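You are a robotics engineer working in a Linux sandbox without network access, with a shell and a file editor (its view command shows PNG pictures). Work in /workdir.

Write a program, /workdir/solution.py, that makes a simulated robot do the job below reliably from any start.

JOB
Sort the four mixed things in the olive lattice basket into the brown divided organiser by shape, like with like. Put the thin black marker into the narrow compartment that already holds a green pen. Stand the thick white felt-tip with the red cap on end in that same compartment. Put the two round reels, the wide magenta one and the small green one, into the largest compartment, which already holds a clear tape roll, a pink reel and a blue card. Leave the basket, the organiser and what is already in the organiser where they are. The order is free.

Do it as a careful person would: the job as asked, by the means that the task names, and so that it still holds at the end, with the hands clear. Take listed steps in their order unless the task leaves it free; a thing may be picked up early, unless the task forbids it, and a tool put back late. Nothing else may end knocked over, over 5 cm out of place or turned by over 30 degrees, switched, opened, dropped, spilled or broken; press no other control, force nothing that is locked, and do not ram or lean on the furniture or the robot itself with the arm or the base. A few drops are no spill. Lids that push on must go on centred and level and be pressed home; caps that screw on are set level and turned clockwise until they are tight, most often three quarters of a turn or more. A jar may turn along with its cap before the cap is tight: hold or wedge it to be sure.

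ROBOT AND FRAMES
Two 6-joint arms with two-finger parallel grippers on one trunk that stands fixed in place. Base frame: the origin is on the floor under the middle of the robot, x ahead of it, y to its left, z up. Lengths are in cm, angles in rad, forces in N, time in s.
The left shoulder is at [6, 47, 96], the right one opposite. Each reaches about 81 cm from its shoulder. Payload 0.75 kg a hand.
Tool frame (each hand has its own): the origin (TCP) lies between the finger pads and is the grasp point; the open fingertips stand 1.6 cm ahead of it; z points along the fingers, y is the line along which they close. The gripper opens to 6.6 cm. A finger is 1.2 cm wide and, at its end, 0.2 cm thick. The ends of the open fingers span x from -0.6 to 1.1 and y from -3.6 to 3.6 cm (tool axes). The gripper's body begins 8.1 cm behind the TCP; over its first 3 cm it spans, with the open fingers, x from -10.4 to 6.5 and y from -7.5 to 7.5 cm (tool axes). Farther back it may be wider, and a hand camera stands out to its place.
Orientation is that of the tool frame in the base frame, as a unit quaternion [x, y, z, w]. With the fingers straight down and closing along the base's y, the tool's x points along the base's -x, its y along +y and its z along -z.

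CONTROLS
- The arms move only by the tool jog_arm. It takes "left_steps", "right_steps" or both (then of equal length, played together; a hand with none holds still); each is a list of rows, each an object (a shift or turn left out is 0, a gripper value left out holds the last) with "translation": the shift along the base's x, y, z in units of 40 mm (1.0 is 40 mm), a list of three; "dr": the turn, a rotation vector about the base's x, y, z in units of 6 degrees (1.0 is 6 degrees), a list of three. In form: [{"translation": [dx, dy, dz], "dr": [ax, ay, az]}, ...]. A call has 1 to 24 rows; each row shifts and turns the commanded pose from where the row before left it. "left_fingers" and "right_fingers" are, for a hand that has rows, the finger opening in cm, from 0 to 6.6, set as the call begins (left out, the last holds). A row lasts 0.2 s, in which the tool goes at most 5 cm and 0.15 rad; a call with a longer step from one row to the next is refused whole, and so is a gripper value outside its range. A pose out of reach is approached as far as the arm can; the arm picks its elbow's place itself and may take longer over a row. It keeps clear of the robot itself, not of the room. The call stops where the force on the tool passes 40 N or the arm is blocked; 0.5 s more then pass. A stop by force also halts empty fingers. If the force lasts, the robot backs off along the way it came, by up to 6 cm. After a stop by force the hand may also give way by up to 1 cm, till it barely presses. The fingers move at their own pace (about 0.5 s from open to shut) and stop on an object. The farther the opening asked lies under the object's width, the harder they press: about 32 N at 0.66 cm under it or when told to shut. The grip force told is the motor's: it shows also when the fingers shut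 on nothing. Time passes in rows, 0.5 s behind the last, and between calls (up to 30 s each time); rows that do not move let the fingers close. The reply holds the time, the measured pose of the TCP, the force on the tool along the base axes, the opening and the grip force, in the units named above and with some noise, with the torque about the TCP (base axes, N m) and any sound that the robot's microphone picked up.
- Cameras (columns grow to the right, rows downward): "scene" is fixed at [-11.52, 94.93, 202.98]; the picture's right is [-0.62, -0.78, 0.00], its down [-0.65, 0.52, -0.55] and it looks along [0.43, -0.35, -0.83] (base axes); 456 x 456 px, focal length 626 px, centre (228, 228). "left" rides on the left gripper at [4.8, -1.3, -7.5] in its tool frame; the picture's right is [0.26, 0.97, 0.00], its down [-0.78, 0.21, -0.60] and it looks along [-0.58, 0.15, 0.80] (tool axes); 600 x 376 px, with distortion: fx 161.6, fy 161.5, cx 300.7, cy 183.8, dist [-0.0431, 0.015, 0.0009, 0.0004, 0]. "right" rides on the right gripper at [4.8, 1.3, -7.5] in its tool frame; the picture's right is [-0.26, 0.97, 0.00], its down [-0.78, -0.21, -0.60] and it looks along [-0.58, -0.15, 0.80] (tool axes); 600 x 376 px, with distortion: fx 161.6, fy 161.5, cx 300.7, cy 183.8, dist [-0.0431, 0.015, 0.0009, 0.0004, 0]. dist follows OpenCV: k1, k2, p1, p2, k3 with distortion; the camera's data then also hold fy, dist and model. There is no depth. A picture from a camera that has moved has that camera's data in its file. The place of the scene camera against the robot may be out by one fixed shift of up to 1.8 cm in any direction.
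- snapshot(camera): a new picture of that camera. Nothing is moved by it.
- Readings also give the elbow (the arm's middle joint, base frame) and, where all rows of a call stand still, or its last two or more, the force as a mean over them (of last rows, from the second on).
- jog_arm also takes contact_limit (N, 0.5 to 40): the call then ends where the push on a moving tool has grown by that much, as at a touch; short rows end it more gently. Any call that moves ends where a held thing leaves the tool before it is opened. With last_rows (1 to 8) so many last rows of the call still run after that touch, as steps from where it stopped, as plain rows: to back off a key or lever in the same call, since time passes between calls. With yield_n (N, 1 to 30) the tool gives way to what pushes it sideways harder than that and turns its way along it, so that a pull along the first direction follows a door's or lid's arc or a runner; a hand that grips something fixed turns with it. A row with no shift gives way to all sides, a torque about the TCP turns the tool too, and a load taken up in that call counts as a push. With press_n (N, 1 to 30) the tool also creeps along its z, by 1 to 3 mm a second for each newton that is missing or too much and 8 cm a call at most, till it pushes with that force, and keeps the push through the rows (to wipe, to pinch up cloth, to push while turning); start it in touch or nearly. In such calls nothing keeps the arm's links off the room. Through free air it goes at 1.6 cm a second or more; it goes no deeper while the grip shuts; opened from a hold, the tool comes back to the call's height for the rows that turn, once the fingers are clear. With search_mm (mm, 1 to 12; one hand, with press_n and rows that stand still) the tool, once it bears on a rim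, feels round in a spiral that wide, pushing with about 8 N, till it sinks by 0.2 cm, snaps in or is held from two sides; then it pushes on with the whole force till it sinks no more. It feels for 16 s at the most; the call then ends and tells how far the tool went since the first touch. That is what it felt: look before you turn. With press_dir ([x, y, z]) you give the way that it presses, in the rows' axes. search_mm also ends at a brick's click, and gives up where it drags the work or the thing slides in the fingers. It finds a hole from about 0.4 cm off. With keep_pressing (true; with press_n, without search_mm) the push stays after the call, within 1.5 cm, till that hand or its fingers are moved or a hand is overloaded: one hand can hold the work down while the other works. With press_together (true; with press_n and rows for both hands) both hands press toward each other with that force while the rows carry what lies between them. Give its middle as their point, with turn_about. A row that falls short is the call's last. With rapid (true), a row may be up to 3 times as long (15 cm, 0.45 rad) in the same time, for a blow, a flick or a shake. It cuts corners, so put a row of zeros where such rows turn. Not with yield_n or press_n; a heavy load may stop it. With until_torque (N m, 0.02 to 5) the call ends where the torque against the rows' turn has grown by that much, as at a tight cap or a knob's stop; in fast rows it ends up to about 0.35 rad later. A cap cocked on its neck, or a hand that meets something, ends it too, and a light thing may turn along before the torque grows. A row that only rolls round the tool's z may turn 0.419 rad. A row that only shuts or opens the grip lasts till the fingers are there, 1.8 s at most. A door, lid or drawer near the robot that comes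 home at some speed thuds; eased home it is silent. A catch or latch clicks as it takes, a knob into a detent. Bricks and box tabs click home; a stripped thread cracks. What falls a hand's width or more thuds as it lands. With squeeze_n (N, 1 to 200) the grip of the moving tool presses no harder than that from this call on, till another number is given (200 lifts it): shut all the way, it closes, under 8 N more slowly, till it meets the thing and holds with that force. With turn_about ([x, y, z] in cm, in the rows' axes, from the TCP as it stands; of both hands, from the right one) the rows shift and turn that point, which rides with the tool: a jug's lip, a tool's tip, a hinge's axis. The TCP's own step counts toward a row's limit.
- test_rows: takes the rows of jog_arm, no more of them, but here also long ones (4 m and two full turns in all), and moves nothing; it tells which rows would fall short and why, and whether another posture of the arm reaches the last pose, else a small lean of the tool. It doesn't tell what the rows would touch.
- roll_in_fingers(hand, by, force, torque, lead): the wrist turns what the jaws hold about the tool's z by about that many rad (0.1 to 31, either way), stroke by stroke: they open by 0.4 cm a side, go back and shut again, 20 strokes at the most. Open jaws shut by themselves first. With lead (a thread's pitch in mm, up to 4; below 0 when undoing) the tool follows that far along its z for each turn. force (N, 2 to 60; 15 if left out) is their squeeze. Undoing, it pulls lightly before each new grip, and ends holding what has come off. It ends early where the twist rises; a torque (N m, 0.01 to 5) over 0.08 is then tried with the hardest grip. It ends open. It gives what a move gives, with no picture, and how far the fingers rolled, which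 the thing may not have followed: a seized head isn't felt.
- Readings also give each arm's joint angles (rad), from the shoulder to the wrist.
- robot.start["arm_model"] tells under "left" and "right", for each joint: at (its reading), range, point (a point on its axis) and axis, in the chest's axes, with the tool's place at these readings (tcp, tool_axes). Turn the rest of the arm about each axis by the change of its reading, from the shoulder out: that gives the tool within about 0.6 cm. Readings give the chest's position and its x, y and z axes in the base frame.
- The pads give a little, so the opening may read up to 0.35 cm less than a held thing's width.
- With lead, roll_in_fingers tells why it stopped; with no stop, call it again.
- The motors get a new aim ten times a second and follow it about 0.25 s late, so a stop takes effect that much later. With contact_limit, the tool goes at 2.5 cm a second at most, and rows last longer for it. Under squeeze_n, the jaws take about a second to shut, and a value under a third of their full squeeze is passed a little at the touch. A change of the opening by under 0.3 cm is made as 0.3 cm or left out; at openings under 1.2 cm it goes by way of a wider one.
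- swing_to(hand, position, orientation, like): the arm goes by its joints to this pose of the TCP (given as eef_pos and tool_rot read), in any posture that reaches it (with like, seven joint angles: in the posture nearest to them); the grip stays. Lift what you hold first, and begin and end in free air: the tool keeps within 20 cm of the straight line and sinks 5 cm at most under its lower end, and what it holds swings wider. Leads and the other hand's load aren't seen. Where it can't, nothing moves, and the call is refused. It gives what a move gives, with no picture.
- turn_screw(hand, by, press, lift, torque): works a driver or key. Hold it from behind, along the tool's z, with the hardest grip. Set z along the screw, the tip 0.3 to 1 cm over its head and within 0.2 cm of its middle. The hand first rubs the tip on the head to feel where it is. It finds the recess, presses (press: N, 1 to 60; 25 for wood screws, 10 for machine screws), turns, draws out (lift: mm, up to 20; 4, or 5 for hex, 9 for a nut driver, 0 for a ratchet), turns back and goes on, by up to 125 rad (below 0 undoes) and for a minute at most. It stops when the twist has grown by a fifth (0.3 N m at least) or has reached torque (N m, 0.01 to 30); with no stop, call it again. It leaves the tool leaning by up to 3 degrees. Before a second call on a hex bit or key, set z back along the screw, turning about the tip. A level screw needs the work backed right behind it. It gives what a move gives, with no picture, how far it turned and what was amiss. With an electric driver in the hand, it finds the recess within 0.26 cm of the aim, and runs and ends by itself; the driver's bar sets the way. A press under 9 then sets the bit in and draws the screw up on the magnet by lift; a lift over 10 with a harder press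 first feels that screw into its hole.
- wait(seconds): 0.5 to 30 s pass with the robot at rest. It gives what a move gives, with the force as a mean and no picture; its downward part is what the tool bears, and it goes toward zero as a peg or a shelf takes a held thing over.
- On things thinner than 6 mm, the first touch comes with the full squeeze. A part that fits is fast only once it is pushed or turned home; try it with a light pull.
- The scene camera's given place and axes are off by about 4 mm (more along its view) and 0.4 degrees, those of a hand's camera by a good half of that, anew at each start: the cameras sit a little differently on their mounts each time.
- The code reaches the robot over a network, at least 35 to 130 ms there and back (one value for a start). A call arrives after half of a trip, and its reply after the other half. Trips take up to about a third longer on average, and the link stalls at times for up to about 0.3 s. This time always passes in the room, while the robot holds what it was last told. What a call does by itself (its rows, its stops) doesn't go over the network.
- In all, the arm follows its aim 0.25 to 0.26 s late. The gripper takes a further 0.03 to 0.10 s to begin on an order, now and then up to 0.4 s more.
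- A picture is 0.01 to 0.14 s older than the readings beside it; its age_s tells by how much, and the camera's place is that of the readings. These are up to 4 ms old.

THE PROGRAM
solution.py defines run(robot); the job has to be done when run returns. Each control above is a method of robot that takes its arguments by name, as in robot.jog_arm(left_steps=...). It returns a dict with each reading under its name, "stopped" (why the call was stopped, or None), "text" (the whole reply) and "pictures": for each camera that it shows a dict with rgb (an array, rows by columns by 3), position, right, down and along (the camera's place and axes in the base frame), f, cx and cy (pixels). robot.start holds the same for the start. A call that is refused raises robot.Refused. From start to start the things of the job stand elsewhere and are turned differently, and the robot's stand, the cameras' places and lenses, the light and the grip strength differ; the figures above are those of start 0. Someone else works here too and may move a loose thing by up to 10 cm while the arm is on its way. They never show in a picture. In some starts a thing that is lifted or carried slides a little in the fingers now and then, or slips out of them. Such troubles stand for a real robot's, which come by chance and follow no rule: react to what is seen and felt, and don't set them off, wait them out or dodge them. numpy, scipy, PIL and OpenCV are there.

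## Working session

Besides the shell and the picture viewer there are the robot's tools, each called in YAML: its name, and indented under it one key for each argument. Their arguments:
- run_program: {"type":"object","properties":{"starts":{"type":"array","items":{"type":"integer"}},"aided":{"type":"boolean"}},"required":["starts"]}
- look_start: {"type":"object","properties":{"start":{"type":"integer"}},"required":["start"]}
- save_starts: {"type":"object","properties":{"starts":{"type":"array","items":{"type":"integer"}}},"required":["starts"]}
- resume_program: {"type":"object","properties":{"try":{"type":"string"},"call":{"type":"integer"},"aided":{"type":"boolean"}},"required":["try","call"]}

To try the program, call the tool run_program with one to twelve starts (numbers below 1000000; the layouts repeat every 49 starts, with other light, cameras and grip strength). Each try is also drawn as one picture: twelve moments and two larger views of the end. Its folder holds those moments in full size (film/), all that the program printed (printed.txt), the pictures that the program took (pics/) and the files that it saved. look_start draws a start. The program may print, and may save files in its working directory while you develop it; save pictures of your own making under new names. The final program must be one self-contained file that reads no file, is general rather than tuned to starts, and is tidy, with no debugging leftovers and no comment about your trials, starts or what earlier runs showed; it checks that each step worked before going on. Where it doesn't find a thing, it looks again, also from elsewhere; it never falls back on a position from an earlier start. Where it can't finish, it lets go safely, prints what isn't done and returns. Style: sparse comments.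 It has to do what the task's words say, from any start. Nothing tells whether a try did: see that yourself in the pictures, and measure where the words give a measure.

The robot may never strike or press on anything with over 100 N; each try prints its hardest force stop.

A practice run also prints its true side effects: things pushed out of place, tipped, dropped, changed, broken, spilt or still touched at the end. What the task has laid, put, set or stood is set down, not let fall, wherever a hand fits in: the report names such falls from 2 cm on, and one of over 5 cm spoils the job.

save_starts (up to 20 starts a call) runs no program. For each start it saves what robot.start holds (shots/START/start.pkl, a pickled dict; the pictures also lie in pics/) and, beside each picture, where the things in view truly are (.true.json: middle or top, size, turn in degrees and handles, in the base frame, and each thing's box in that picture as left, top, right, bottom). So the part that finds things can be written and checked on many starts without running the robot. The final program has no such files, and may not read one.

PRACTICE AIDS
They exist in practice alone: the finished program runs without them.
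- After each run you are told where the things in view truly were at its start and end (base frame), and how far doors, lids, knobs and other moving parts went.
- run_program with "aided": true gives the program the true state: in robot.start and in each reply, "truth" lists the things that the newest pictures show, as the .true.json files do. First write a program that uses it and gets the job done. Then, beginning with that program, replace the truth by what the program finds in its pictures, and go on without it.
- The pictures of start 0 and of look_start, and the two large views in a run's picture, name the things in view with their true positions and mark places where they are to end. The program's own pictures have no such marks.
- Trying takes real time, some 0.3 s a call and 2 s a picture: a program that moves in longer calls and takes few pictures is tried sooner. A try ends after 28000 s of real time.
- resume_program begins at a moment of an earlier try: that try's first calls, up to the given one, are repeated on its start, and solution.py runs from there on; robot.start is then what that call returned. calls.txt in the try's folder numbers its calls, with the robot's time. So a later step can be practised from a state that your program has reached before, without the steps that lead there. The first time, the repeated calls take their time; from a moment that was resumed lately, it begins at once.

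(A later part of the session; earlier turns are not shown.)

```bash
cd /workdir; mkdir -p dev; cat > dev/tab.py <<'E'
import pickle, json, numpy as np, cv2,sys,glob
names=set()
loc={}
for s in range(49):
    T={}
    allt=[]
    for c in ['scene','left','right']:
        for x in json.load(open(f'shots/{s}/pics/000_{c}.true.json'))['things']:
            T[x['name']]=x; names.add(x['name']); allt.append(x)
    d=pickle.load(open(f'shots/{s}/start.pkl','rb'))
    b=T.get('organiser big compartment'); p=T.get('organiser pen slot')
    o=b or p
    yaw=np.radians(o['yaw']); u=np.array([np.cos(yaw),np.sin(yaw)]); v=np.array([-u[1],u[0]])
    bc=np.array(b['top'][:2]) if b else np.array(p['top'][:2])+10.1*u
    m=T['marker pen']
    sh=np.array([6,47*np.sign(m['centre'][1])])
    pc=bc-10.1*u
    print(s,'pen',m['centre'][:2],m['yaw'],'big',bc.round(1),'slot',pc.round(1),o['yaw'],'dL',[int(np.hypot(*(np.array(q)-[6,47]))) for q in (m['centre'][:2],bc,pc)],'dR',[int(np.hypot(*(np.array(q)-[6,-47]))) for q in (m['centre'][:2],bc,pc)],d['pictures']['scene']['f'],d['pictures']['left']['f'])
    for x in allt:
        if x['name'] in ('marker pen','black marker','green thread reel','magenta ribbon reel','olive lattice basket'): continue
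        c=np.array(x.get('centre',x.get('top')))
        f=lambda c:(round(float((c[:2]-bc)@u),1),round(float((c[:2]-bc)@v),1),float(c[2]))
        loc.setdefault(x['name'],[]).append((s,f(c),x.get('size'),(x.get('yaw',0)-o['yaw'])%360,x.get('tilt'),x.get('foot_top_z'),[f(np.array(k)) for k in x.get('own_corners',[])]))
for n,l in loc.items():
    print(n,len(l))
    for k in l[:5]: print('   ',k)
E
python3 dev/tab.py
```

```text
0 pen [43.8, 72.1] -45.0 big [64.6 48.4] slot [58.5 40.3] 53.0 dL [45, 58, 52] dR [124, 111, 101] 626.4 161.6
1 pen [65.1, -58.0] -135.0 big [ 36.  -80.9] slot [ 28.4 -87.5] 41.0 dL [120, 131, 136] dR [60, 45, 46] 614.0 161.6
2 pen [47.0, 15.0] -90.0 big [47.5 -7. ] slot [ 50.5 -16.7] 107.0 dL [52, 68, 77] dR [74, 57, 53] 566.6 161.6
3 pen [42.0, 10.0] -90.0 big [ 29.7 -16.5] slot [ 39.7 -17.7] 173.0 dL [51, 67, 72] dR [67, 38, 44] 561.6 161.6
4 pen [43.8, 72.1] -45.0 big [58.6 37.5] slot [49.7 42.2] -28.0 dL [45, 53, 43] dR [124, 99, 99] 513.3 161.6
5 pen [43.8, 72.1] -45.0 big [52.7 48.8] slot [60.3 42.2] 139.0 dL [45, 46, 54] dR [124, 106, 104] 363.7 161.6
6 pen [65.1, -58.0] -135.0 big [ 38.4 -76.6] slot [ 35.1 -86.1] 71.0 dL [120, 127, 136] dR [60, 43, 48] 626.4 161.6
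7 pen [65.1, -50.9] -135.0 big [ 39.2 -73. ] slot [ 35.6 -82.4] 69.0 dL [114, 124, 132] dR [59, 42, 46] 626.4 161.6
8 pen [42.0, 15.0] -90.0 big [ 43.5 -14.7] slot [40.  -5.2] -70.0 dL [48, 72, 62] dR [71, 49, 53] 556.4 161.6
9 pen [43.8, 72.1] -45.0 big [60.9 43. ] slot [54.3 50.6] -49.0 dL [45, 55, 48] dR [124, 105, 108] 626.4 161.6
10 pen [36.8, 79.2] -45.0 big [65.  54.9] slot [56.1 50.2] 28.0 dL [44, 59, 50] dR [129, 117, 109] 437.1 161.6
11 pen [65.1, -50.9] -135.0 big [ 37.5 -64.5] slot [ 35.1 -54.7] -76.0 dL [114, 115, 105] dR [59, 36, 30] 565.4 161.6
12 pen [65.1, -50.9] -135.0 big [ 41.4 -71.2] slot [ 34.4 -78.5] 46.0 dL [114, 123, 128] dR [59, 42, 42] 488.5 161.6
13 pen [65.1, -50.9] -135.0 big [ 43.1 -79.6] slot [ 36.  -72.5] -45.0 dL [114, 131, 123] dR [59, 49, 39] 401.2 161.6
14 pen [65.1, -50.9] -135.0 big [ 36.9 -68.8] slot [ 46.1 -73.1] 155.0 dL [114, 119, 126] dR [59, 37, 47] 372.1 161.6
15 pen [65.1, -50.9] -135.0 big [ 41.1 -74.5] slot [ 44.2 -84.1] 108.0 dL [114, 126, 136] dR [59, 44, 53] 573.3 161.6
16 pen [65.1, -50.9] -135.0 big [ 44.9 -67.9] slot [ 48.  -77.5] 108.0 dL [114, 121, 131] dR [59, 44, 51] 387.9 161.6
17 pen [36.7, 79.2] -45.0 big [51.2 59.3] slot [60.4 55.2] 156.0 dL [44, 46, 55] dR [129, 115, 115] 371.1 161.6
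18 pen [65.1, -50.9] -135.0 big [ 48.1 -73. ] slot [ 38.2 -74.9] 11.0 dL [114, 127, 126] dR [59, 49, 42] 626.4 161.6
19 pen [43.8, 72.1] -45.0 big [58.6 46.2] slot [52.  53.8] -49.0 dL [45, 52, 46] dR [124, 107, 110] 626.4 161.6
20 pen [47.0, 15.0] -90.0 big [ 41.  -16.5] slot [46.  -7.8] -120.0 dL [52, 72, 67] dR [74, 46, 56] 626.4 161.6
21 pen [58.0, -58.0] -135.0 big [ 37.1 -73.9] slot [ 47.2 -73.2] -176.0 dL [117, 124, 127] dR [53, 41, 48] 626.4 161.6
22 pen [58.0, -58.0] -135.0 big [ 35.7 -81.6] slot [ 26.  -78.8] -16.0 dL [117, 131, 127] dR [53, 45, 37] 554.4 161.6
23 pen [58.0, 58.0] -45.0 big [72.9 20. ] slot [66.5 27.8] -51.0 dL [53, 72, 63] dR [117, 94, 96] 401.4 161.6
24 pen [58.0, -58.0] -135.0 big [ 30.7 -84.5] slot [ 20.7 -83.3] -7.0 dL [117, 133, 131] dR [53, 44, 39] 626.4 161.6
25 pen [47.0, 10.0] -90.0 big [ 37.2 -13.6] slot [ 47.3 -13.2] -178.0 dL [55, 68, 73] dR [70, 45, 53] 568.0 161.6
26 pen [50.9, 65.1] -45.0 big [65.4 33.3] slot [56.3 37.7] -26.0 dL [48, 60, 51] dR [120, 99, 98] 626.4 161.6Traceback (most recent call last):
  File "/workdir/dev/tab.py", line 13, in <module>
    yaw=np.radians(o['yaw']); u=np.array([np.cos(yaw),np.sin(yaw)]); v=np.array([-u[1],u[0]])
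                   ~^^^^^^^
TypeError: 'NoneType' object is not subscriptable
```

```bash
cd /workdir; sed -i 's/    o=b or p/    o=b or p\n    if o is None:\n        print(s,"none",list(T)); continue/' dev/tab.py; python3 dev/tab.py | tail -n +28
```

```text
27 none ['black marker', 'marker pen', 'magenta ribbon reel', 'green thread reel', 'green pen', 'pink ribbon', 'stick stub', 'blue card sheet', 'cardboard offcut', 'long stick offcut', 'half stick']
28 pen [47.0, 15.0] -90.0 big [ 38.9 -12.9] slot [38.2 -2.8] -86.0 dL [52, 68, 59] dR [74, 47, 54] 607.8 161.6
29 pen [58.0, -58.0] -135.0 big [ 34.2 -79.1] slot [ 41.9 -72.6] -140.0 dL [117, 129, 124] dR [53, 42, 44] 626.4 161.6
30 pen [65.1, -50.9] -135.0 big [ 38.5 -61.7] slot [ 47.5 -66.3] 153.0 dL [114, 113, 120] dR [59, 35, 45] 626.4 161.6
31 pen [65.1, -50.9] -135.0 big [ 41.6 -69.2] slot [ 46.6 -60.5] -120.0 dL [114, 121, 114] dR [59, 41, 42] 520.2 161.6
32 pen [65.1, -50.9] -135.0 big [ 34.5 -68.2] slot [ 37.8 -77.7] 109.0 dL [114, 118, 128] dR [59, 35, 44] 626.4 161.6
33 pen [42.0, 15.0] -90.0 big [33.6 -5.4] slot [43.7 -5.2] -179.0 dL [48, 59, 64] dR [71, 49, 56] 626.4 161.6
34 pen [65.1, -50.9] -135.0 big [ 41.7 -69.8] slot [ 47.6 -78. ] 126.0 dL [114, 122, 131] dR [59, 42, 51] 384.1 161.6
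35 pen [65.1, -50.9] -135.0 big [ 48.6 -79.4] slot [ 42.7 -87.6] 54.0 dL [114, 133, 139] dR [59, 53, 54] 591.0 161.6
36 pen [43.8, 72.1] -45.0 big [65.1 46. ] slot [65.6 35.9] 93.0 dL [45, 59, 60] dR [124, 110, 102] 626.4 161.6
37 pen [58.0, -58.0] -135.0 big [ 26.5 -84.9] slot [ 28.8 -75.1] -103.0 dL [117, 133, 124] dR [53, 43, 36] 527.8 161.6
38 pen [65.1, -50.9] -135.0 big [ 40.  -72.7] slot [ 40.7 -82.8] 94.0 dL [114, 124, 134] dR [59, 42, 49] 370.0 161.6
39 pen [43.8, 72.1] -45.0 big [68.3 36.5] slot [58.3 38.1] -9.0 dL [45, 63, 53] dR [124, 104, 99] 454.7 161.6
40 pen [43.8, 72.1] -45.0 big [62.4 54. ] slot [63.6 44. ] 97.0 dL [45, 56, 57] dR [124, 115, 107] 397.3 161.6
41 pen [43.8, 72.1] -45.0 big [67.6 44.2] slot [57.5 43.7] 3.0 dL [45, 61, 51] dR [124, 110, 104] 449.2 161.6
42 pen [47.0, 15.0] -90.0 big [ 41.7 -10.3] slot [ 48.5 -17.8] 132.0 dL [52, 67, 77] dR [74, 51, 51] 508.1 161.6
43 pen [65.1, -50.9] -135.0 big [ 39.1 -80.1] slot [ 35.  -70.9] -66.0 dL [114, 131, 121] dR [59, 46, 37] 626.4 161.6
44 pen [65.1, -50.9] -135.0 big [ 51.2 -76.8] slot [ 41.5 -73.8] -17.0 dL [114, 131, 125] dR [59, 54, 44] 569.1 161.6
45 pen [50.9, 65.1] -45.0 big [59.2 37.7] slot [60.3 47.7] -96.0 dL [48, 54, 54] dR [120, 100, 109] 444.2 161.6
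46 pen [47.0, 15.0] -90.0 big [ 38.  -15.2] slot [ 47.  -10.6] -153.0 dL [52, 69, 70] dR [74, 45, 54] 519.4 161.6
47 pen [43.8, 72.1] -45.0 big [58.8 44.6] slot [52.  52.1] -48.0 dL [45, 52, 46] dR [124, 105, 109] 626.4 161.6
48 pen [65.1, -50.9] -135.0 big [ 38.8 -73. ] slot [ 29.8 -77.6] 27.0 dL [114, 124, 126] dR [59, 41, 38] 369.7 161.6
organiser pen slot 111
    (0, (-10.1, 0.4, 76.6), [3.6, 8.4], 0.0, None, None, [])
    (0, (-10.1, 0.4, 76.6), [3.6, 8.4], 0.0, None, None, [])
    (0, (-10.1, 0.4, 76.6), [3.6, 8.4], 0.0, None, None, [])
    (1, (-10.2, 0.4, 76.6), [3.6, 8.4], 0.0, None, None, [])
    (1, (-10.2, 0.4, 76.6), [3.6, 8.4], 0.0, None, None, [])
organiser big compartment 132
    (0, (0.0, 0.0, 76.6), [14.0, 8.4], 0.0, None, None, [])
    (0, (0.0, 0.0, 76.6), [14.0, 8.4], 0.0, None, None, [])
    (0, (0.0, 0.0, 76.6), [14.0, 8.4], 0.0, None, None, [])
    (1, (0.0, 0.0, 76.6), [14.0, 8.4], 0.0, None, None, [])
    (1, (0.0, 0.0, 76.6), [14.0, 8.4], 0.0, None, None, [])
cardboard offcut 57
    (0, (-6.2, 10.9, 81.9), [4.8, 2.9, 0.2], 86.0, 72, [79.6, 84.2], [])
    (0, (-6.2, 10.9, 81.9), [4.8, 2.9, 0.2], 86.0, 72, [79.6, 84.2], [])
    (0, (-6.2, 10.9, 81.9), [4.8, 2.9, 0.2], 86.0, 72, [79.6, 84.2], [])
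    (1, (-6.3, 10.8, 81.9), [4.8, 2.9, 0.2], 87.0, 72, [79.6, 84.2], [])
    (1, (-6.3, 10.8, 81.9), [4.8, 2.9, 0.2], 87.0, 72, [79.6, 84.2], [])
stick stub 198
    (0, (-8.5, 9.8, 81.2), [3.8, 0.9, 0.2], 176.0, 57, [79.6, 82.9], [])
    (0, (-8.5, 7.8, 81.2), [3.7, 0.9, 0.2], 180.0, 57, [79.6, 82.8], [])
    (0, (-3.2, 9.5, 81.2), [4.1, 0.9, 0.2], 356.0, 38, [79.9, 82.5], [])
    (0, (-8.5, 9.8, 81.2), [3.8, 0.9, 0.2], 176.0, 57, [79.6, 82.9], [])
    (0, (-8.5, 7.8, 81.2), [3.7, 0.9, 0.2], 180.0, 57, [79.6, 82.8], [])
half stick 189
    (0, (-2.0, 10.4, 81.5), [5.7, 0.9, 0.2], 356.0, 39, [79.6, 83.4], [])
    (0, (-3.6, 8.6, 81.0), [4.9, 0.9, 0.2], 356.0, 33, [79.6, 82.4], [])
    (0, (-2.0, 10.4, 81.5), [5.7, 0.9, 0.2], 356.0, 39, [79.6, 83.4], [])
    (0, (-3.6, 8.6, 81.0), [4.9, 0.9, 0.2], 356.0, 33, [79.6, 82.4], [])
    (0, (-2.0, 10.4, 81.5), [5.7, 0.9, 0.2], 356.0, 39, [79.6, 83.4], [])
long stick offcut 153
    (0, (-3.2, 7.5, 81.5), [7.6, 0.9, 0.2], 356.0, 29, [79.6, 83.5], [])
    (0, (-3.2, 7.5, 81.5), [7.6, 0.9, 0.2], 356.0, 29, [79.6, 83.5], [])
    (0, (-3.2, 7.5, 81.5), [7.6, 0.9, 0.2], 356.0, 29, [79.6, 83.5], [])
    (1, (-3.3, 7.5, 81.5), [7.6, 0.9, 0.2], 357.0, 29, [79.6, 83.5], [])
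    (1, (-3.3, 7.5, 81.5), [7.6, 0.9, 0.2], 357.0, 29, [79.6, 83.5], [])
blue card sheet 75
    (0, (-4.4, 3.8, 80.9), None, 307.0, None, None, [(-7.0, 2.6, 76.6), (-2.0, 2.3, 76.6), (-1.7, 5.0, 85.2), (-6.7, 5.1, 85.3)])
    (0, (-4.4, 3.8, 80.9), None, 307.0, None, None, [(-7.0, 2.6, 76.6), (-2.0, 2.3, 76.6), (-1.7, 5.0, 85.2), (-6.7, 5.1, 85.3)])
    (0, (-4.4, 3.8, 80.9), None, 307.0, None, None, [(-7.0, 2.6, 76.6), (-2.0, 2.3, 76.6), (-1.7, 5.0, 85.2), (-6.7, 5.1, 85.3)])
    (1, (-4.4, 3.8, 80.9), None, 319.0, None, None, [(-7.0, 2.6, 76.6), (-2.1, 2.2, 76.6), (-1.8, 5.0, 85.2), (-6.8, 5.1, 85.2)])
    (1, (-4.4, 3.8, 80.9), None, 319.0, None, None, [(-7.0, 2.6, 76.6), (-2.1, 2.2, 76.6), (-1.8, 5.0, 85.2), (-6.8, 5.1, 85.2)])
pink ribbon 87
    (0, (-6.1, -0.4, 82.6), None, 307.0, None, None, [(-9.9, 4.2, 82.6), (-10.3, 3.7, 82.6), (-2.3, -4.9, 82.6), (-1.9, -4.4, 82.6)])
    (0, (-6.1, -0.4, 82.6), None, 307.0, None, None, [(-9.9, 4.2, 82.6), (-10.3, 3.7, 82.6), (-2.3, -4.9, 82.6), (-1.9, -4.4, 82.6)])
    (0, (-6.1, -0.4, 82.6), None, 307.0, None, None, [(-9.9, 4.2, 82.6), (-10.3, 3.7, 82.6), (-2.3, -4.9, 82.6), (-1.9, -4.4, 82.6)])
    (1, (-6.1, -0.4, 82.6), None, 319.0, None, None, [(-10.0, 4.1, 82.6), (-10.5, 3.7, 82.6), (-2.4, -4.8, 82.6), (-1.9, -4.5, 82.6)])
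    (1, (-6.1, -0.4, 82.6), None, 319.0, None, None, [(-10.0, 4.1, 82.6), (-10.5, 3.7, 82.6), (-2.4, -4.8, 82.6), (-1.9, -4.5, 82.6)])
craft stick 228
    (2, (4.7, 9.6, 80.6), [11.3, 1.0, 0.2], 356.0, 44, [76.6, 84.5], [])
    (2, (5.0, 9.6, 80.6), [11.3, 1.0, 0.2], 356.0, 44, [76.6, 84.5], [])
    (2, (4.7, 9.6, 80.6), [11.3, 1.0, 0.2], 356.0, 44, [76.6, 84.5], [])
    (2, (5.0, 9.6, 80.6), [11.3, 1.0, 0.2], 356.0, 44, [76.6, 84.5], [])
    (2, (4.7, 9.6, 80.6), [11.3, 1.0, 0.2], 356.0, 44, [76.6, 84.5], [])
narrow tape roll 69
    (3, (3.1, -0.2, 80.6), [8.1, 8.0, 2.2], 90.0, 90, [76.6, 84.6], [])
    (3, (3.1, -0.2, 80.6), [8.1, 8.0, 2.2], 90.0, 90, [76.6, 84.6], [])
    (3, (3.1, -0.2, 80.6), [8.1, 8.0, 2.2], 90.0, 90, [76.6, 84.6], [])
    (6, (3.0, -0.1, 80.6), [8.1, 8.0, 2.2], 90.0, 90, [76.6, 84.6], [])
    (6, (3.0, -0.1, 80.6), [8.1, 8.0, 2.2], 90.0, 90, [76.6, 84.6], [])
pink ribbon reel 63
    (3, (3.1, -0.2, 80.2), [6.0, 5.9, 1.1], 90.0, 90, [77.3, 83.2], [])
    (3, (3.1, -0.2, 80.2), [6.0, 5.9, 1.1], 90.0, 90, [77.3, 83.2], [])
    (3, (3.1, -0.2, 80.2), [6.0, 5.9, 1.1], 90.0, 90, [77.3, 83.2], [])
    (6, (3.0, -0.1, 80.2), [6.0, 5.9, 1.1], 90.0, 90, [77.3, 83.2], [])
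    (6, (3.0, -0.1, 80.2), [6.0, 5.9, 1.1], 90.0, 90, [77.3, 83.2], [])
green pen 57
    (3, (-9.3, -1.2, 80.3), [9.7, 0.8, 0.7], 267.0, 45, [76.6, 84.0], [])
    (3, (-9.3, -1.2, 80.3), [9.7, 0.8, 0.7], 267.0, 45, [76.6, 84.0], [])
    (3, (-9.3, -1.2, 80.3), [9.7, 0.8, 0.7], 267.0, 45, [76.6, 84.0], [])
    (4, (-9.4, -1.1, 80.3), [9.7, 0.8, 0.7], 267.0, 45, [76.6, 84.0], [])
    (4, (-9.4, -1.1, 80.3), [9.7, 0.8, 0.7], 267.0, 45, [76.6, 84.0], [])
brown desk organiser 30
    (3, (-2.1, 3.6, 79.3), [22.5, 19.0, 6.6], 0.0, 0, [76.0, 82.6], [])
    (3, (-2.1, 3.6, 79.3), [22.5, 19.0, 6.6], 0.0, 0, [76.0, 82.6], [])
    (3, (-2.1, 3.6, 79.3), [22.5, 19.0, 6.6], 0.0, 0, [76.0, 82.6], [])
    (8, (-2.1, 3.6, 79.3), [22.5, 19.0, 6.6], 0.0, 0, [76.0, 82.6], [])
    (8, (-2.1, 3.6, 79.3), [22.5, 19.0, 6.6], 0.0, 0, [76.0, 82.6], [])
purple tape piece 3
    (11, (30.3, -41.3, 76.4), [1.2, 3.6, 0.1], 296.0, 0, [76.4, 76.4], [])
    (11, (30.3, -41.3, 76.4), [1.2, 3.6, 0.1], 296.0, 0, [76.4, 76.4], [])
    (11, (30.3, -41.3, 76.4), [1.2, 3.6, 0.1], 296.0, 0, [76.4, 76.4], [])
stick stand with bows 3
    (23, (-78.6, 17.3, 81.9), [9.3, 8.9, 11.7], 6.0, 0, [76.0, 87.7], [])
    (23, (-78.6, 17.3, 81.9), [9.3, 8.9, 11.7], 6.0, 0, [76.0, 87.7], [])
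    (23, (-78.6, 17.3, 81.9), [9.3, 8.9, 11.7], 6.0, 0, [76.0, 87.7], [])
pink-lined stick pot 3
    (23, (-77.7, 27.5, 80.6), [5.6, 5.6, 9.3], 6.0, 0, [76.0, 85.3], [])
    (23, (-77.7, 27.5, 80.6), [5.6, 5.6, 9.3], 6.0, 0, [76.0, 85.3], [])
    (23, (-77.7, 27.5, 80.6), [5.6, 5.6, 9.3], 6.0, 0, [76.0, 85.3], [])
turf offcut 3
    (23, (-92.7, 28.7, 76.3), [15.3, 29.8, 0.7], 6.0, 0, [76.0, 76.7], [])
    (23, (-92.7, 28.7, 76.3), [15.3, 29.8, 0.7], 6.0, 0, [76.0, 76.7], [])
    (23, (-92.7, 28.7, 76.3), [15.3, 29.8, 0.7], 6.0, 0, [76.0, 76.7], [])
```

```bash
cd /workdir; cat > dev/common.py <<'E'
import pickle, json, numpy as np, cv2,sys,glob
def load(s): return pickle.load(open(f'/workdir/shots/{s}/start.pkl','rb'))
def truth(s):
    T={}
    for c in ['scene','left','right']:
        for x in json.load(open(f'/workdir/shots/{s}/pics/000_{c}.true.json'))['things']:
            T[x['name']]=x
    return T
def org(T):
    b=T.get('organiser big compartment'); p=T.get('organiser pen slot')
    o=b or p
    if o is None: return None
    yaw=np.radians(o['yaw']); u=np.array([np.cos(yaw),np.sin(yaw)]); v=np.array([-u[1],u[0]])
    bc=np.array(b['top'][:2]) if b else np.array(p['top'][:2])+10.1*u-0.4*v
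    return bc,yaw
def proj(p,X):
    X=np.atleast_2d(np.array(X,float))-p['position']
    x=X@p['right'];y=X@p['down'];z=X@p['along']
    x=x/z;y=y/z
    if 'dist' in p:
        k1,k2,p1,p2,k3=p['dist'];r=x*x+y*y;g=1+k1*r+k2*r*r+k3*r**3
        x,y=x*g+2*p1*x*y+p2*(r+2*x*x),y*g+p1*(r+2*y*y)+2*p2*x*y
    return np.c_[p['cx']+p['f']*x,p['cy']+p.get('fy',p['f'])*y]
E
cat > /tmp/c.py <<'E'
import sys; sys.path.insert(0,'/workdir/dev')
from common import *
L=[]
for s in range(49):
    d=load(s);T=truth(s);o=org(T)
    if o is None: continue
    p=d['pictures']['scene']
    c=np.r_[o[0],80]
    L.append((p['f']/np.linalg.norm(c-p['position']),s))
L.sort(reverse=True); print([(round(a,1),b) for a,b in L])
ims=[]
for k,s in L[:9]:
    d=load(s);T=truth(s);o=org(T);p=d['pictures']['scene']
    u=np.array([np.cos(o[1]),np.sin(o[1])]);v=np.array([-u[1],u[0]])
    q=proj(p,np.r_[o[0]-2.1*u+3.6*v,81])[0]
    r=15*k;S=300/r
    M=np.array([[S,0,300-S*q[0]],[0,S,300-S*q[1]]])
    im=cv2.warpAffine(p['rgb'][:,:,::-1],M,(600,600),flags=cv2.INTER_CUBIC)
    cv2.putText(im,str(s),(5,20),0,0.7,(0,0,255),2);ims.append(im)
cv2.imwrite('/tmp/a.png',np.vstack([np.hstack(ims[i:i+3]) for i in (0,3,6)]))
E
python3 /tmp/c.py
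```

```text
[(np.float64(7.5), 25), (np.float64(7.5), 33), (np.float64(7.3), 28), (np.float64(7.3), 3), (np.float64(6.3), 20), (np.float64(5.9), 31), (np.float64(5.9), 2), (np.float64(5.9), 42), (np.float64(5.8), 8), (np.float64(5.8), 18), (np.float64(5.8), 19), (np.float64(5.7), 43), (np.float64(5.7), 12), (np.float64(5.7), 7), (np.float64(5.7), 9), (np.float64(5.6), 47), (np.float64(5.5), 4), (np.float64(5.4), 46), (np.float64(5.4), 21), (np.float64(5.3), 32), (np.float64(5.3), 45), (np.float64(5.2), 26), (np.float64(5.1), 36), (np.float64(5.0), 15), (np.float64(4.8), 41), (np.float64(4.7), 40), (np.float64(4.7), 1), (np.float64(4.6), 30), (np.float64(4.5), 10), (np.float64(4.4), 11), (np.float64(4.3), 35), (np.float64(4.3), 6), (np.float64(4.2), 44), (np.float64(4.1), 0), (np.float64(4.1), 23), (np.float64(4.1), 48), (np.float64(4.1), 17), (np.float64(4.0), 37), (np.float64(4.0), 22), (np.float64(3.9), 29), (np.float64(3.9), 16), (np.float64(3.7), 24), (np.float64(3.7), 5), (np.float64(3.6), 14), (np.float64(3.5), 34), (np.float64(3.5), 13), (np.float64(3.3), 38), (np.float64(3.1), 39)]
```

View /tmp/a.png

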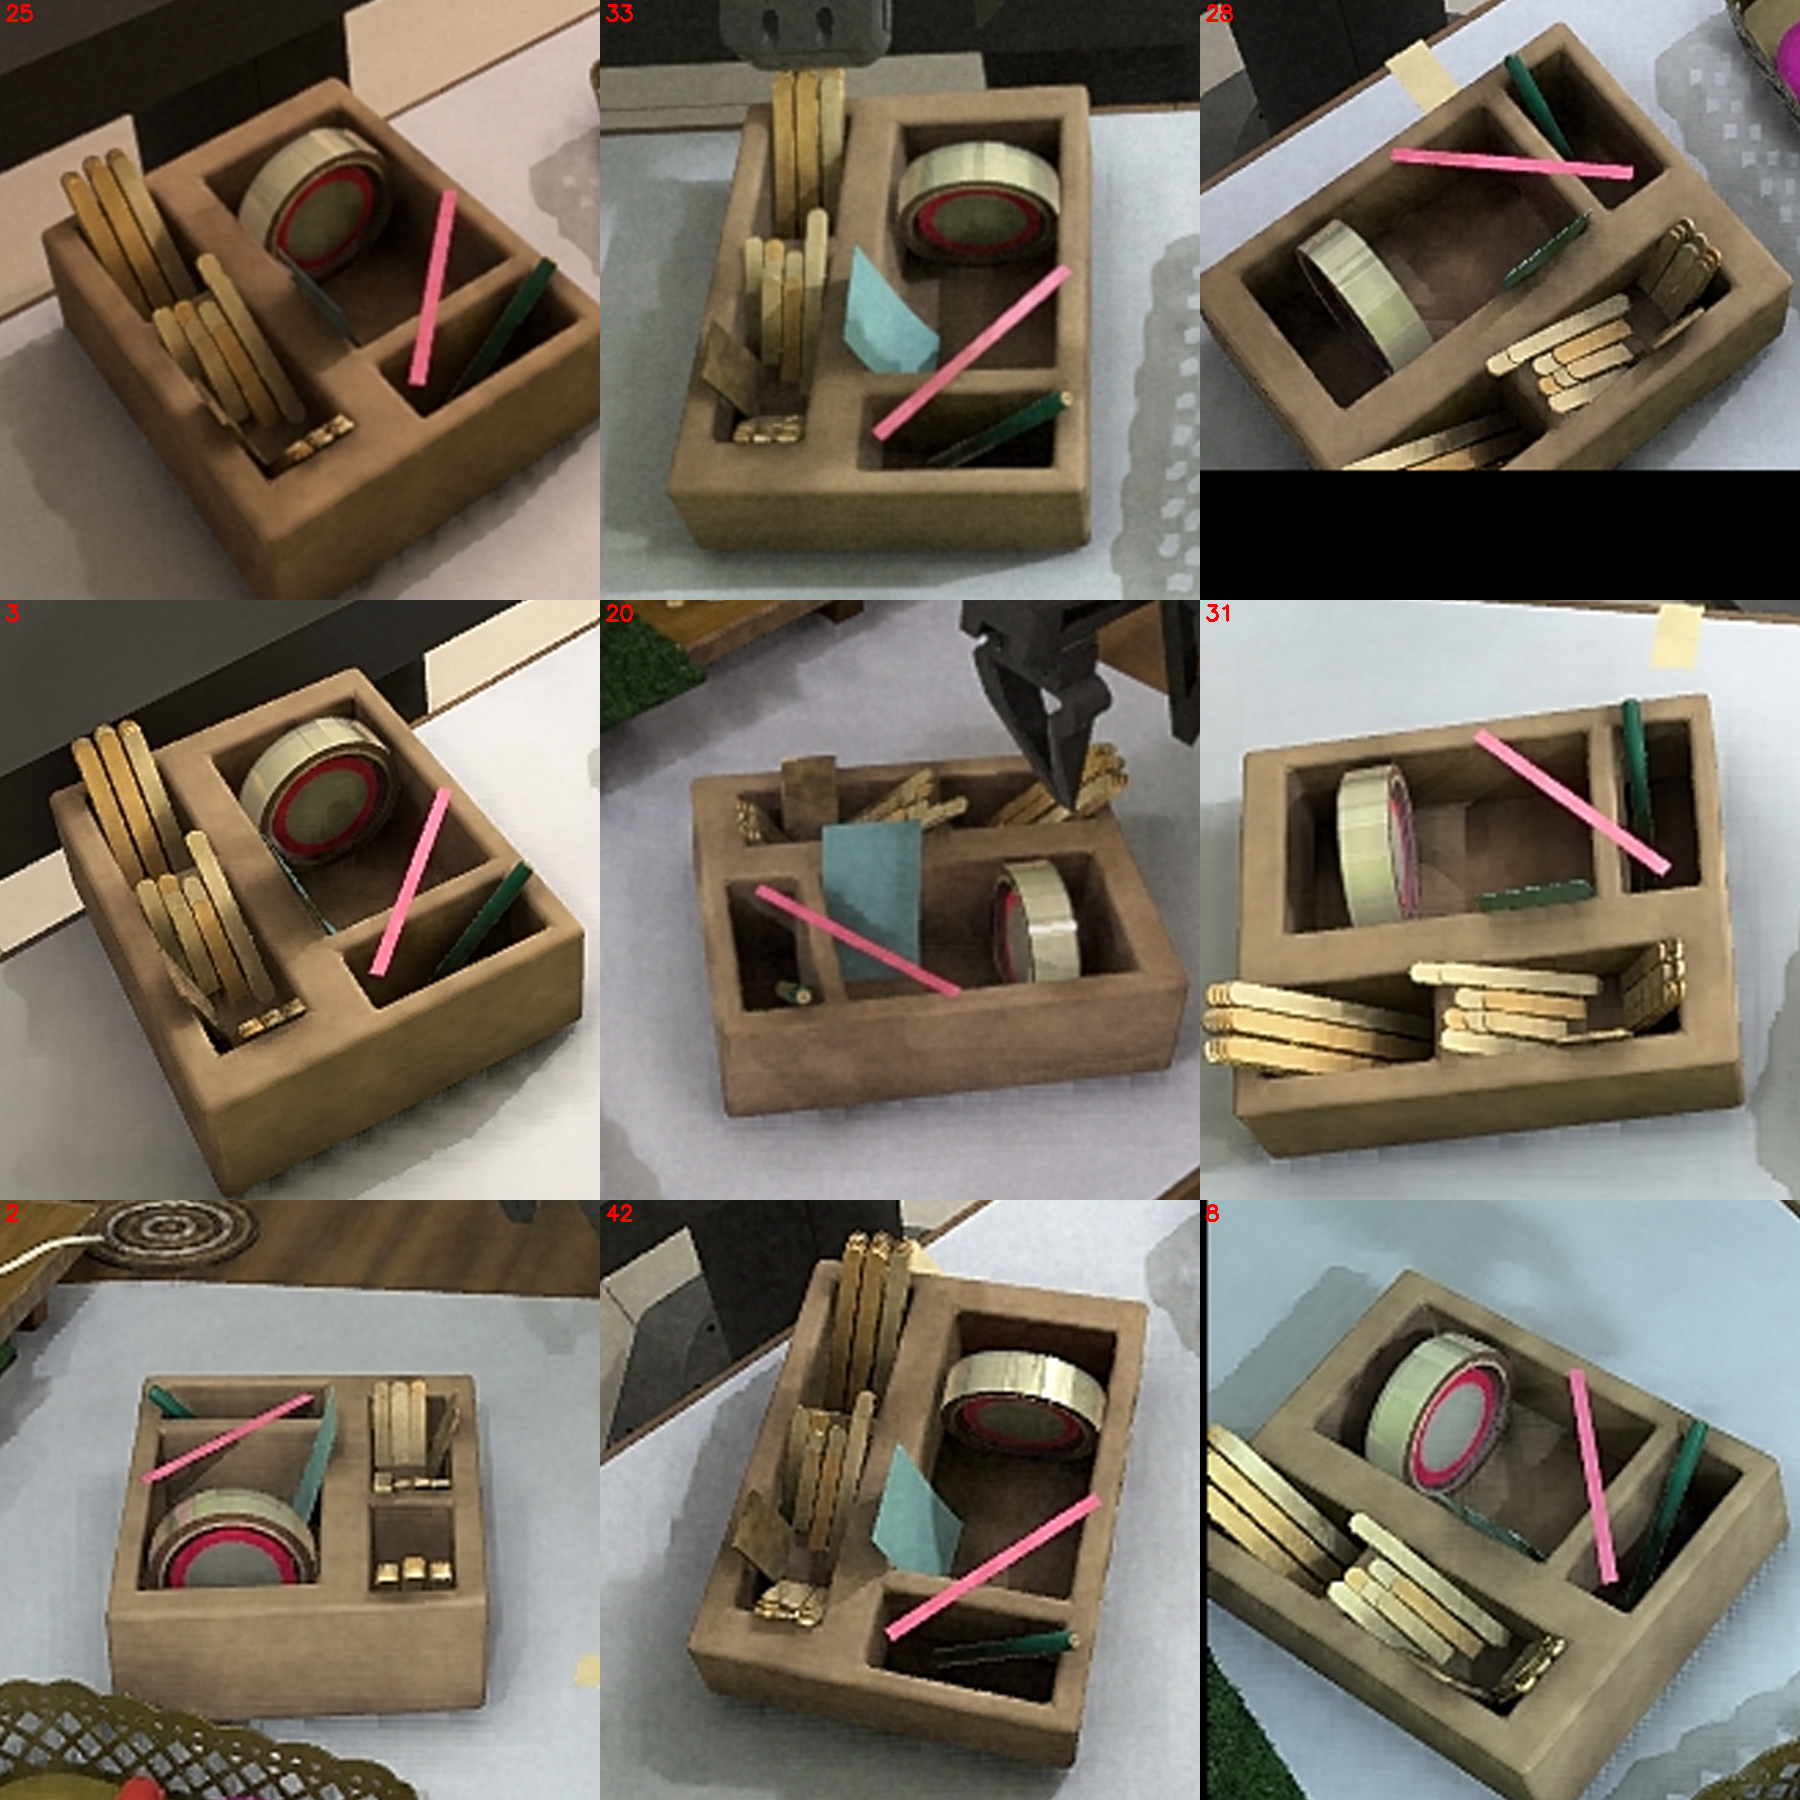

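```bash
cd /workdir; cat > solution.py <<'E'
import numpy as np, pickle, time
from scipy.spatial.transform import Rotation as Rot
LOG=[]
def show(tag,r,h):
    print(tag,r['clock'],r[h+'_eef_pos'],r[h+'_tool_rot'],r[h+'_ft_force'],r[h+'_gripper_width'],r[h+'_joint angles'],r['stopped'],list(r.get('pictures',{})))
def quat(x,z):
    x=np.array(x,float);z=np.array(z,float);z/=np.linalg.norm(z);x-=z*(x@z);x/=np.linalg.norm(x)
    return [float(a) for a in Rot.from_matrix(np.c_[x,np.cross(z,x),z]).as_quat()]
def run(robot):
    print([a for a in dir(robot) if not a.startswith('_')])
    r=robot.start; show('start',r,'left')
    z={'translation':[0,0,0]}
    for i in range(3):
        r=robot.jog_arm(left_steps=[z]); show('zero',r,'left')
    print(r['text']); print(list(r))
    for i in range(4):
        r=robot.jog_arm(left_steps=[{'translation':[0.05,0,0]}]); show('+2mm x',r,'left')
    for i in range(4):
        r=robot.jog_arm(left_steps=[{'translation':[0,0,0.05]}]); show('+2mm z',r,'left')
    for i in range(4):
        r=robot.jog_arm(left_steps=[{'translation':[0,0.05,0]}]); show('+2mm y',r,'left')
    r=robot.test_rows(left_steps=[{'translation':[1,0,0]}]*14); print(r)
    r=robot.swing_to(hand='right',position=[42,-12,100],orientation=quat([0,-0.8,-0.6],[0,0.6,-0.8])); show('swing',r,'right'); print(r['text'])
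    r=robot.swing_to(hand='right',position=[42,-9,104],orientation=quat([0,0.58,-0.81],[0,0.81,0.58])); show('swing',r,'right')
    for k,(x,w) in enumerate([([-1,0,0],6.6),([0,1,0],6.6),([0,1,0],2),([0,-1,0],2),([0,-1,0],6.6),([1,0,0],6.6)]):
        try:
            r=robot.swing_to(hand='left',position=[40,8,100],orientation=quat(x,[0,0,-1])); show('swing',r,'left')
        except robot.Refused as e:
            print('refused',e); continue
        r=robot.jog_arm(left_steps=[z]*3,left_fingers=w); show('f',r,'left')
        P={}
        for c in ('right','left','scene'):
            t=time.time();s=robot.snapshot(camera=c);P[c]=s['pictures'][c]
        LOG.append(({k:v for k,v in r.items() if k!='pictures'},P))
    print(list(s),s['text'])
    pickle.dump(LOG,open('log.pkl','wb'))
E
```

```text
(no output)
```

run_program:
  starts: [3]
  aided: true

```text
start 3: the program crashed; ended at 14 s after 18 calls; force stops 0; side effects: none; picture: runs/004_start3/film.png
truly, at the start (base frame, cm): black marker middle [46.0, 10.0, 76.8], turned -90.0 degrees; marker pen middle [42.0, 10.0, 77.2], turned -90.0 degrees; magenta ribbon reel middle [36.7, 6.5, 77.1], turned -90.0 degrees; organiser big compartment top [29.7, -16.5, 76.6], turned 173.0 degrees; green thread reel middle [35.5, 12.0, 77.3], turned -90.0 degrees; pink ribbon middle [35.8, -16.9, 82.6], its own corners [[39.1, -21.8, 82.6], [39.5, -21.4, 82.6], [32.6, -11.9, 82.6], [32.1, -12.3, 82.6]], 100% lying open; narrow tape roll middle [26.7, -15.9, 80.6], turned -97.0 degrees; blue card sheet middle [33.5, -20.8, 80.9], its own corners [[36.3, -19.9, 76.6], [31.4, -18.9, 76.6], [30.8, -21.7, 85.1], [35.7, -22.5, 85.2]], 42% lying open; pink ribbon reel middle [26.7, -15.9, 80.2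], turned -97.0 degrees; green pen middle [39.1, -16.4, 80.3], turned 80.0 degrees; long stick offcut middle [31.2, -24.2, 81.7], turned 170.0 degrees; long stick offcut middle [32.0, -24.3, 81.5], turned 170.0 degrees; half stick middle [31.4, -25.2, 81.3], turned 170.0 degrees; half stick middle [32.2, -25.4, 81.0], turned 170.0 degrees; brown desk organiser middle [31.3, -20.3, 79.3], turned 173.0 degrees; half stick middle [30.8, -26.1, 81.4], turned 170.0 degrees
truly, at the end (base frame, cm): black marker middle [46.0, 10.0, 76.8], turned -90.0 degrees; marker pen middle [42.0, 10.0, 77.2], turned -90.0 degrees; magenta ribbon reel middle [36.7, 6.5, 77.1], turned -90.0 degrees; organiser big compartment top [29.7, -16.5, 76.6], turned 173.0 degrees; green thread reel middle [35.5, 12.0, 77.3], turned -90.0 degrees; pink ribbon middle [35.8, -16.9, 82.6], its own corners [[39.1, -21.8, 82.6], [39.5, -21.4, 82.6], [32.6, -11.9, 82.6], [32.1, -12.3, 82.6]], 100% lying open; green pen middle [39.1, -16.4, 80.3], turned 80.0 degrees; blue card sheet middle [33.5, -20.8, 80.9], its own corners [[36.3, -19.9, 76.6], [31.4, -18.9, 76.6], [30.8, -21.7, 85.1], [35.7, -22.5, 85.2]], 42% lying open; stick stub middle [37.9, -25.3, 81.4], turned -10.0 degrees; stick stub middle [37.2, -25.2, 81.2], turned -7.0 degrees; stick stub middle [37.2, -26.2, 81.3], turned -10.0 degrees; long stick offcut middle [32.0, -24.3, 81.5], turned 170.0 degrees; stick stub middle [37.6, -27.3, 81.4], turned -10.0 degrees; long stick offcut middle [31.2, -24.2, 81.7], turned 170.0 degrees; stick stub middle [37.0, -27.1, 81.2], turned -11.0 degrees; narrow tape roll middle [26.7, -15.9, 80.6], turned -97.0 degrees
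.3, 83.2]}, {'name': 'green pen', 'centre': [39.1, -16.4, 80.3], 'size': [9.7, 0.8, 0.7], 'yaw': 80.0, 'tilt': 45, 'foot_top_z': [76.6, 84.0]}, {'name': 'long stick offcut', 'centre': [31.2, -24.2, 81.7], 'size': [8.4, 0.9, 0.2], 'yaw': 170.0, 'tilt': 29, 'foot_top_z': [79.6, 83.8]}, {'name': 'long stick offcut', 'centre': [32.0, -24.3, 81.5], 'size': [7.6, 0.9, 0.2], 'yaw': 170.0, 'tilt': 29, 'foot_top_z': [79.6, 83.5]}, {'name': 'half stick', 'centre': [31.4, -25.2, 81.3], 'size': [5.7, 0.9, 0.2], 'yaw': 170.0, 'tilt': 34, 'foot_top_z': [79.6, 82.9]}, {'name': 'half stick', 'centre': [32.2, -25.4, 81.0], 'size': [4.9, 0.9, 0.2], 'yaw': 170.0, 'tilt': 33, 'foot_top_z': [79.6, 82.4]}, {'name': 'brown desk organiser', 'centre': [31.3, -20.3, 79.3], 'size': [22.5, 19.0, 6.6], 'yaw': 173.0, 'tilt': 0, 'foot_top_z': [76.0, 82.6]}, {'name': 'half stick', 'centre': [30.8, -26.1, 81.4], 'size': [5.7, 0.9, 0.2], 'yaw': 170.0, 'tilt': 38, 'foot_top_z': [79.6, 83.3]}], 'pictures': {}}
swing 14.0 [41.87, -11.95, 99.12] [0.673, -0.672, -0.223, -0.212] [8.5, 6.0, 5.0] 6.59 [0.574, 0.284, 0.0, 1.552, 0.618, 1.04, -1.248] None []
clock: 14.0
left_eef_pos: [28.68, 8.7, 108.03]
left_tool_rot: [0.0, 1.0, 0.011, -0.008]
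left_ft_force: [6.4, -12.1, 6.3]
left_ft_torque: [0.39, 0.12, 0.04]
left_gripper_width: 6.59
left_finger_force: 0.1
left_joint angles: [1.035, 0.34, 0.0, 1.038, 0.002, 1.791, 1.035]
left_elbow: [14.01, 33.59, 122.3]
right_eef_pos: [41.87, -11.95, 99.12]
right_tool_rot: [0.673, -0.672, -0.223, -0.212]
right_ft_force: [8.5, 6.0, 5.0]
right_ft_torque: [-0.23, 0.26, 0.22]
right_gripper_width: 6.59
right_finger_force: 0.0
right_joint angles: [0.574, 0.284, 0.0, 1.552, 0.618, 1.04, -1.248]
right_elbow: [17.9, -39.31, 123.1]
chest position: [0.01, 0.0, 96.0]
chest axes: [[1.0, 0.0, 0.0], [0.0, 1.0, 0.0], [0.0, 0.0, 1.0]]
Traceback (most recent call last):
  File "solution.py", line 24, in run
    r=robot.swing_to(hand='right',position=[42,-9,104],orientation=quat([0,0.58,-0.81],[0,0.81,0.58])); show('swing',r,'right')
Refused: it found no way there; nothing moved
```

```bash
cd /workdir; ls runs/* runs/*/*; cut -c1-700 runs/004_start3/printed.txt | head -60; cat runs/004_start3/calls.txt | cut -c1-200
```

```text
runs/004_start3/calls.txt
runs/004_start3/film.png
runs/004_start3/printed.txt
runs/004_start3/solution.py

runs/004_start3:
calls.txt
film
film.png
pics
printed.txt
solution.py

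runs/004_start3/film:
00_0s.png
01_0s.png
02_5s.png
03_5s.png
04_5s.png
05_5s.png
06_11s.png
07_11s.png
08_11s.png
09_11s.png
10_14s.png
11_14s.png

runs/004_start3/pics:
000_left.json
000_left.png
000_right.json
000_right.png
000_scene.json
000_scene.png
['Refused', 'start']
start 0.0 [27.89, 8.09, 107.75] [0.001, 1.0, 0.004, -0.003] [-0.2, -0.6, -0.5] 6.59 [1.058, 0.328, 0.0, 1.066, 0.0, 1.758, 1.056] None ['scene', 'right', 'left']
zero 0.8 [27.88, 8.09, 107.75] [0.001, 1.0, 0.004, -0.003] [-3.2, 6.3, -5.0] 6.59 [1.058, 0.328, 0.0, 1.066, 0.002, 1.758, 1.056] None []
zero 1.6 [27.88, 8.09, 107.76] [0.001, 1.0, 0.004, -0.003] [-3.8, 5.4, -3.5] 6.59 [1.058, 0.328, 0.0, 1.066, 0.002, 1.758, 1.056] None []
zero 2.3 [27.88, 8.09, 107.77] [0.001, 1.0, 0.004, -0.003] [-2.9, 5.3, -3.4] 6.59 [1.058, 0.328, 0.0, 1.066, 0.002, 1.758, 1.056] None []
clock: 2.3
left_eef_pos: [27.88, 8.09, 107.77]
left_tool_rot: [0.001, 1.0, 0.004, -0.003]
left_ft_force: [-2.9, 5.3, -3.4]
left_mean force: [-2.82, 4.79, -4.32]
left_ft_torque: [-0.28, -0.28, 0.02]
left_gripper_width: 6.59
left_finger_force: 0.0
left_joint angles: [1.058, 0.328, 0.0, 1.066, 0.002, 1.758, 1.056]
left_elbow: [13.5, 33.61, 122.51]
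right_eef_pos: [33.12, -12.61, 103.33]
right_tool_rot: [0.0, 1.0, -0.006, -0.004]
right_ft_force: [-3.9, -4.8, -4.8]
right_mean force: [-4.21, -5.68, -4.0]
right_ft_torque: [0.31, -0.19, 0.01]
right_gripper_width: 6.59
right_finger_force: 0.1
right_joint angles: [0.904, 0.283, 0.0, 1.283, 0.0, 1.59, 0.902]
right_elbow: [14.68, -35.9, 123.1]
left joints allow a turn about the tool's z of: [4.014, -1.92]
chest position: [0.01, 0.0, 96.0]
chest axes: [[1.0, 0.0, 0.0], [0.0, 1.0, 0.0], [0.0, 0.0, 1.0]]
['stopped', 'text', 'clock', 'left_eef_pos', 'left_tool_rot', 'left_ft_force', 'left_mean force', 'left_ft_torque', 'left_gripper_width', 'left_finger_force', 'left_joint angles', 'left_elbow', 'right_eef_pos', 'right_tool_rot', 'right_ft_force', 'right_mean force', 'right_ft_torque', 'right_gripper_width', 'right_finger_force', 'right_joint angles', 'right_elbow', "left joints allow a turn about the tool's z of", 'chest position', 'chest axes', 'truth', 'pictures']
+2mm x 3.1 [28.01, 8.14, 107.84] [0.001, 1.0, 0.004, -0.003] [-7.7, 13.8, -9.9] 6.59 [1.056, 0.33, 0.0, 1.063, 0.002, 1.761, 1.052] None []
+2mm x 3.9 [28.09, 8.19, 107.86] [0.001, 1.0, 0.004, -0.003] [-8.6, 13.7, -9.6] 6.59 [1.052, 0.33, 0.0, 1.061, 0.002, 1.761, 1.051] None []
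+2mm x 4.6 [28.28, 8.23, 108.01] [0.001, 1.0, 0.003, -0.002] [-9.7, 16.1, -11.3] 6.59 [1.049, 0.33, 0.0, 1.056, 0.002, 1.763, 1.047] None []
+2mm x 5.4 [28.52, 8.21, 108.09] [0.0, 1.0, 0.002, -0.002] [-11.2, 15.6, -9.6] 6.59 [1.044, 0.335, 0.0, 1.045, 0.002, 1.766, 1.044] None []
+2mm z 6.2 [28.55, 8.21, 108.33] [0.0, 1.0, 0.001, -0.001] [-10.8, 16.8, -11.2] 6.59 [1.044, 0.337, 0.0, 1.033, 0.002, 1.775, 1.042] None []
+2mm z 7.0 [28.58, 8.19, 108.49] [0.0, 1.0, 0.002, -0.002] [-9.7, 17.6, -11.2] 6.59 [1.044, 0.34, 0.0, 1.023, 0.002, 1.782, 1.042] None []
+2mm z 7.7 [28.54, 8.22, 108.69] [0.0, 1.0, 0.002, -0.002] [-10.1, 16.9, -11.6] 6.59 [1.044, 0.34, 0.0, 1.016, 0.002, 1.791, 1.042] None []
+2mm z 8.5 [28.54, 8.26, 108.92] [0.0, 1.0, 0.002, -0.002] [-9.9, 16.7, -12.0] 6.59 [1.044, 0.342, 0.0, 1.005, 0.002, 1.799, 1.042] None []
+2mm y 9.3 [28.54, 8.26, 108.93] [0.0, 1.0, 0.002, -0.002] [-1.4, 1.7, 1.0] 6.59 [1.044, 0.342, 0.0, 1.005, 0.002, 1.799, 1.042] None []
+2mm y 10.0 [28.6, 8.43, 108.58] [0.0, 1.0, 0.006, -0.004] [4.2, -9.6, 7.7] 6.59 [1.04, 0.342, 0.0, 1.018, 0.002, 1.798, 1.04] None []
+2mm y 10.8 [28.59, 8.51, 108.39] [0.0, 1.0, 0.009, -0.006] [6.0, -12.4, 7.8] 6.59 [1.038, 0.342, 0.0, 1.025, 0.002, 1.796, 1.038] None []
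+2mm y 11.6 [28.64, 8.66, 108.04] [0.0, 1.0, 0.012, -0.008] [8.8, -16.6, 8.8] 6.59 [1.037, 0.342, 0.0, 1.037, 0.002, 1.792, 1.035] None []
{'stopped': None, 'text': 'left hand would fall short: row 3, 4, 5, 6, 7, 8, 9, 10, 11, 12, 13, 14 (row 3: the arm is stretched; short by 1.0 cm and 0.0 rad; no clear posture reaches the last pose from here)', 'left hand would fall short': 'row 3, 4, 5, 6, 7, 8, 9, 10, 11, 12, 13, 14 (row 3: the arm is stretched; short by 1.0 cm and 0.0 rad; no clear posture reaches the last pose from here)', 'truth': [{'name': 'black marker', 'centre': [46.0, 10.0, 76.8], 'size': [7.8, 1.1, 1.0], 'yaw': -90.0, 'tilt': 0, 'foot_top_z': [76.3, 77.3]}, {'name': 'marker pen', 'centre': [42.0, 10.0, 77.2], 'size': [13.5, 2.0, 1.8], 'yaw': -90.0, 'tilt': 0, 'foot_top_z': [76.3, 78.1]}, {'name': 'magenta ribbon re
swing 14.0 [41.87, -11.95, 99.12] [0.673, -0.672, -0.223, -0.212] [8.5, 6.0, 5.0] 6.59 [0.574, 0.284, 0.0, 1.552, 0.618, 1.04, -1.248] None []
clock: 14.0
left_eef_pos: [28.68, 8.7, 108.03]
left_tool_rot: [0.0, 1.0, 0.011, -0.008]
left_ft_force: [6.4, -12.1, 6.3]
left_ft_torque: [0.39, 0.12, 0.04]
left_gripper_width: 6.59
left_finger_force: 0.1
left_joint angles: [1.035, 0.34, 0.0, 1.038, 0.002, 1.791, 1.035]
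left_elbow: [14.01, 33.59, 122.3]
right_eef_pos: [41.87, -11.95, 99.12]
right_tool_rot: [0.673, -0.672, -0.223, -0.212]
right_ft_force: [8.5, 6.0, 5.0]
right_ft_torque: [-0.23, 0.26, 0.22]
right_gripper_width: 6.59
right_finger_force: 0.0
right_joint angles: [0.574, 0.284, 0.0, 1.552, 0.618, 1.04, -1.248]
right_elbow: [17.9, -39.31, 123.1]
chest position: [0.01, 0.0, 96.0]
1 0.8 s jog_arm
2 1.6 s jog_arm
3 2.3 s jog_arm
4 3.1 s jog_arm
5 3.9 s jog_arm
6 4.6 s jog_arm
7 5.4 s jog_arm
8 6.2 s jog_arm
9 7.0 s jog_arm
10 7.7 s jog_arm
11 8.5 s jog_arm
12 9.3 s jog_arm
13 10.0 s jog_arm
14 10.8 s jog_arm
15 11.6 s jog_arm
16 11.7 s test_rows
17 14.0 s swing_to
```

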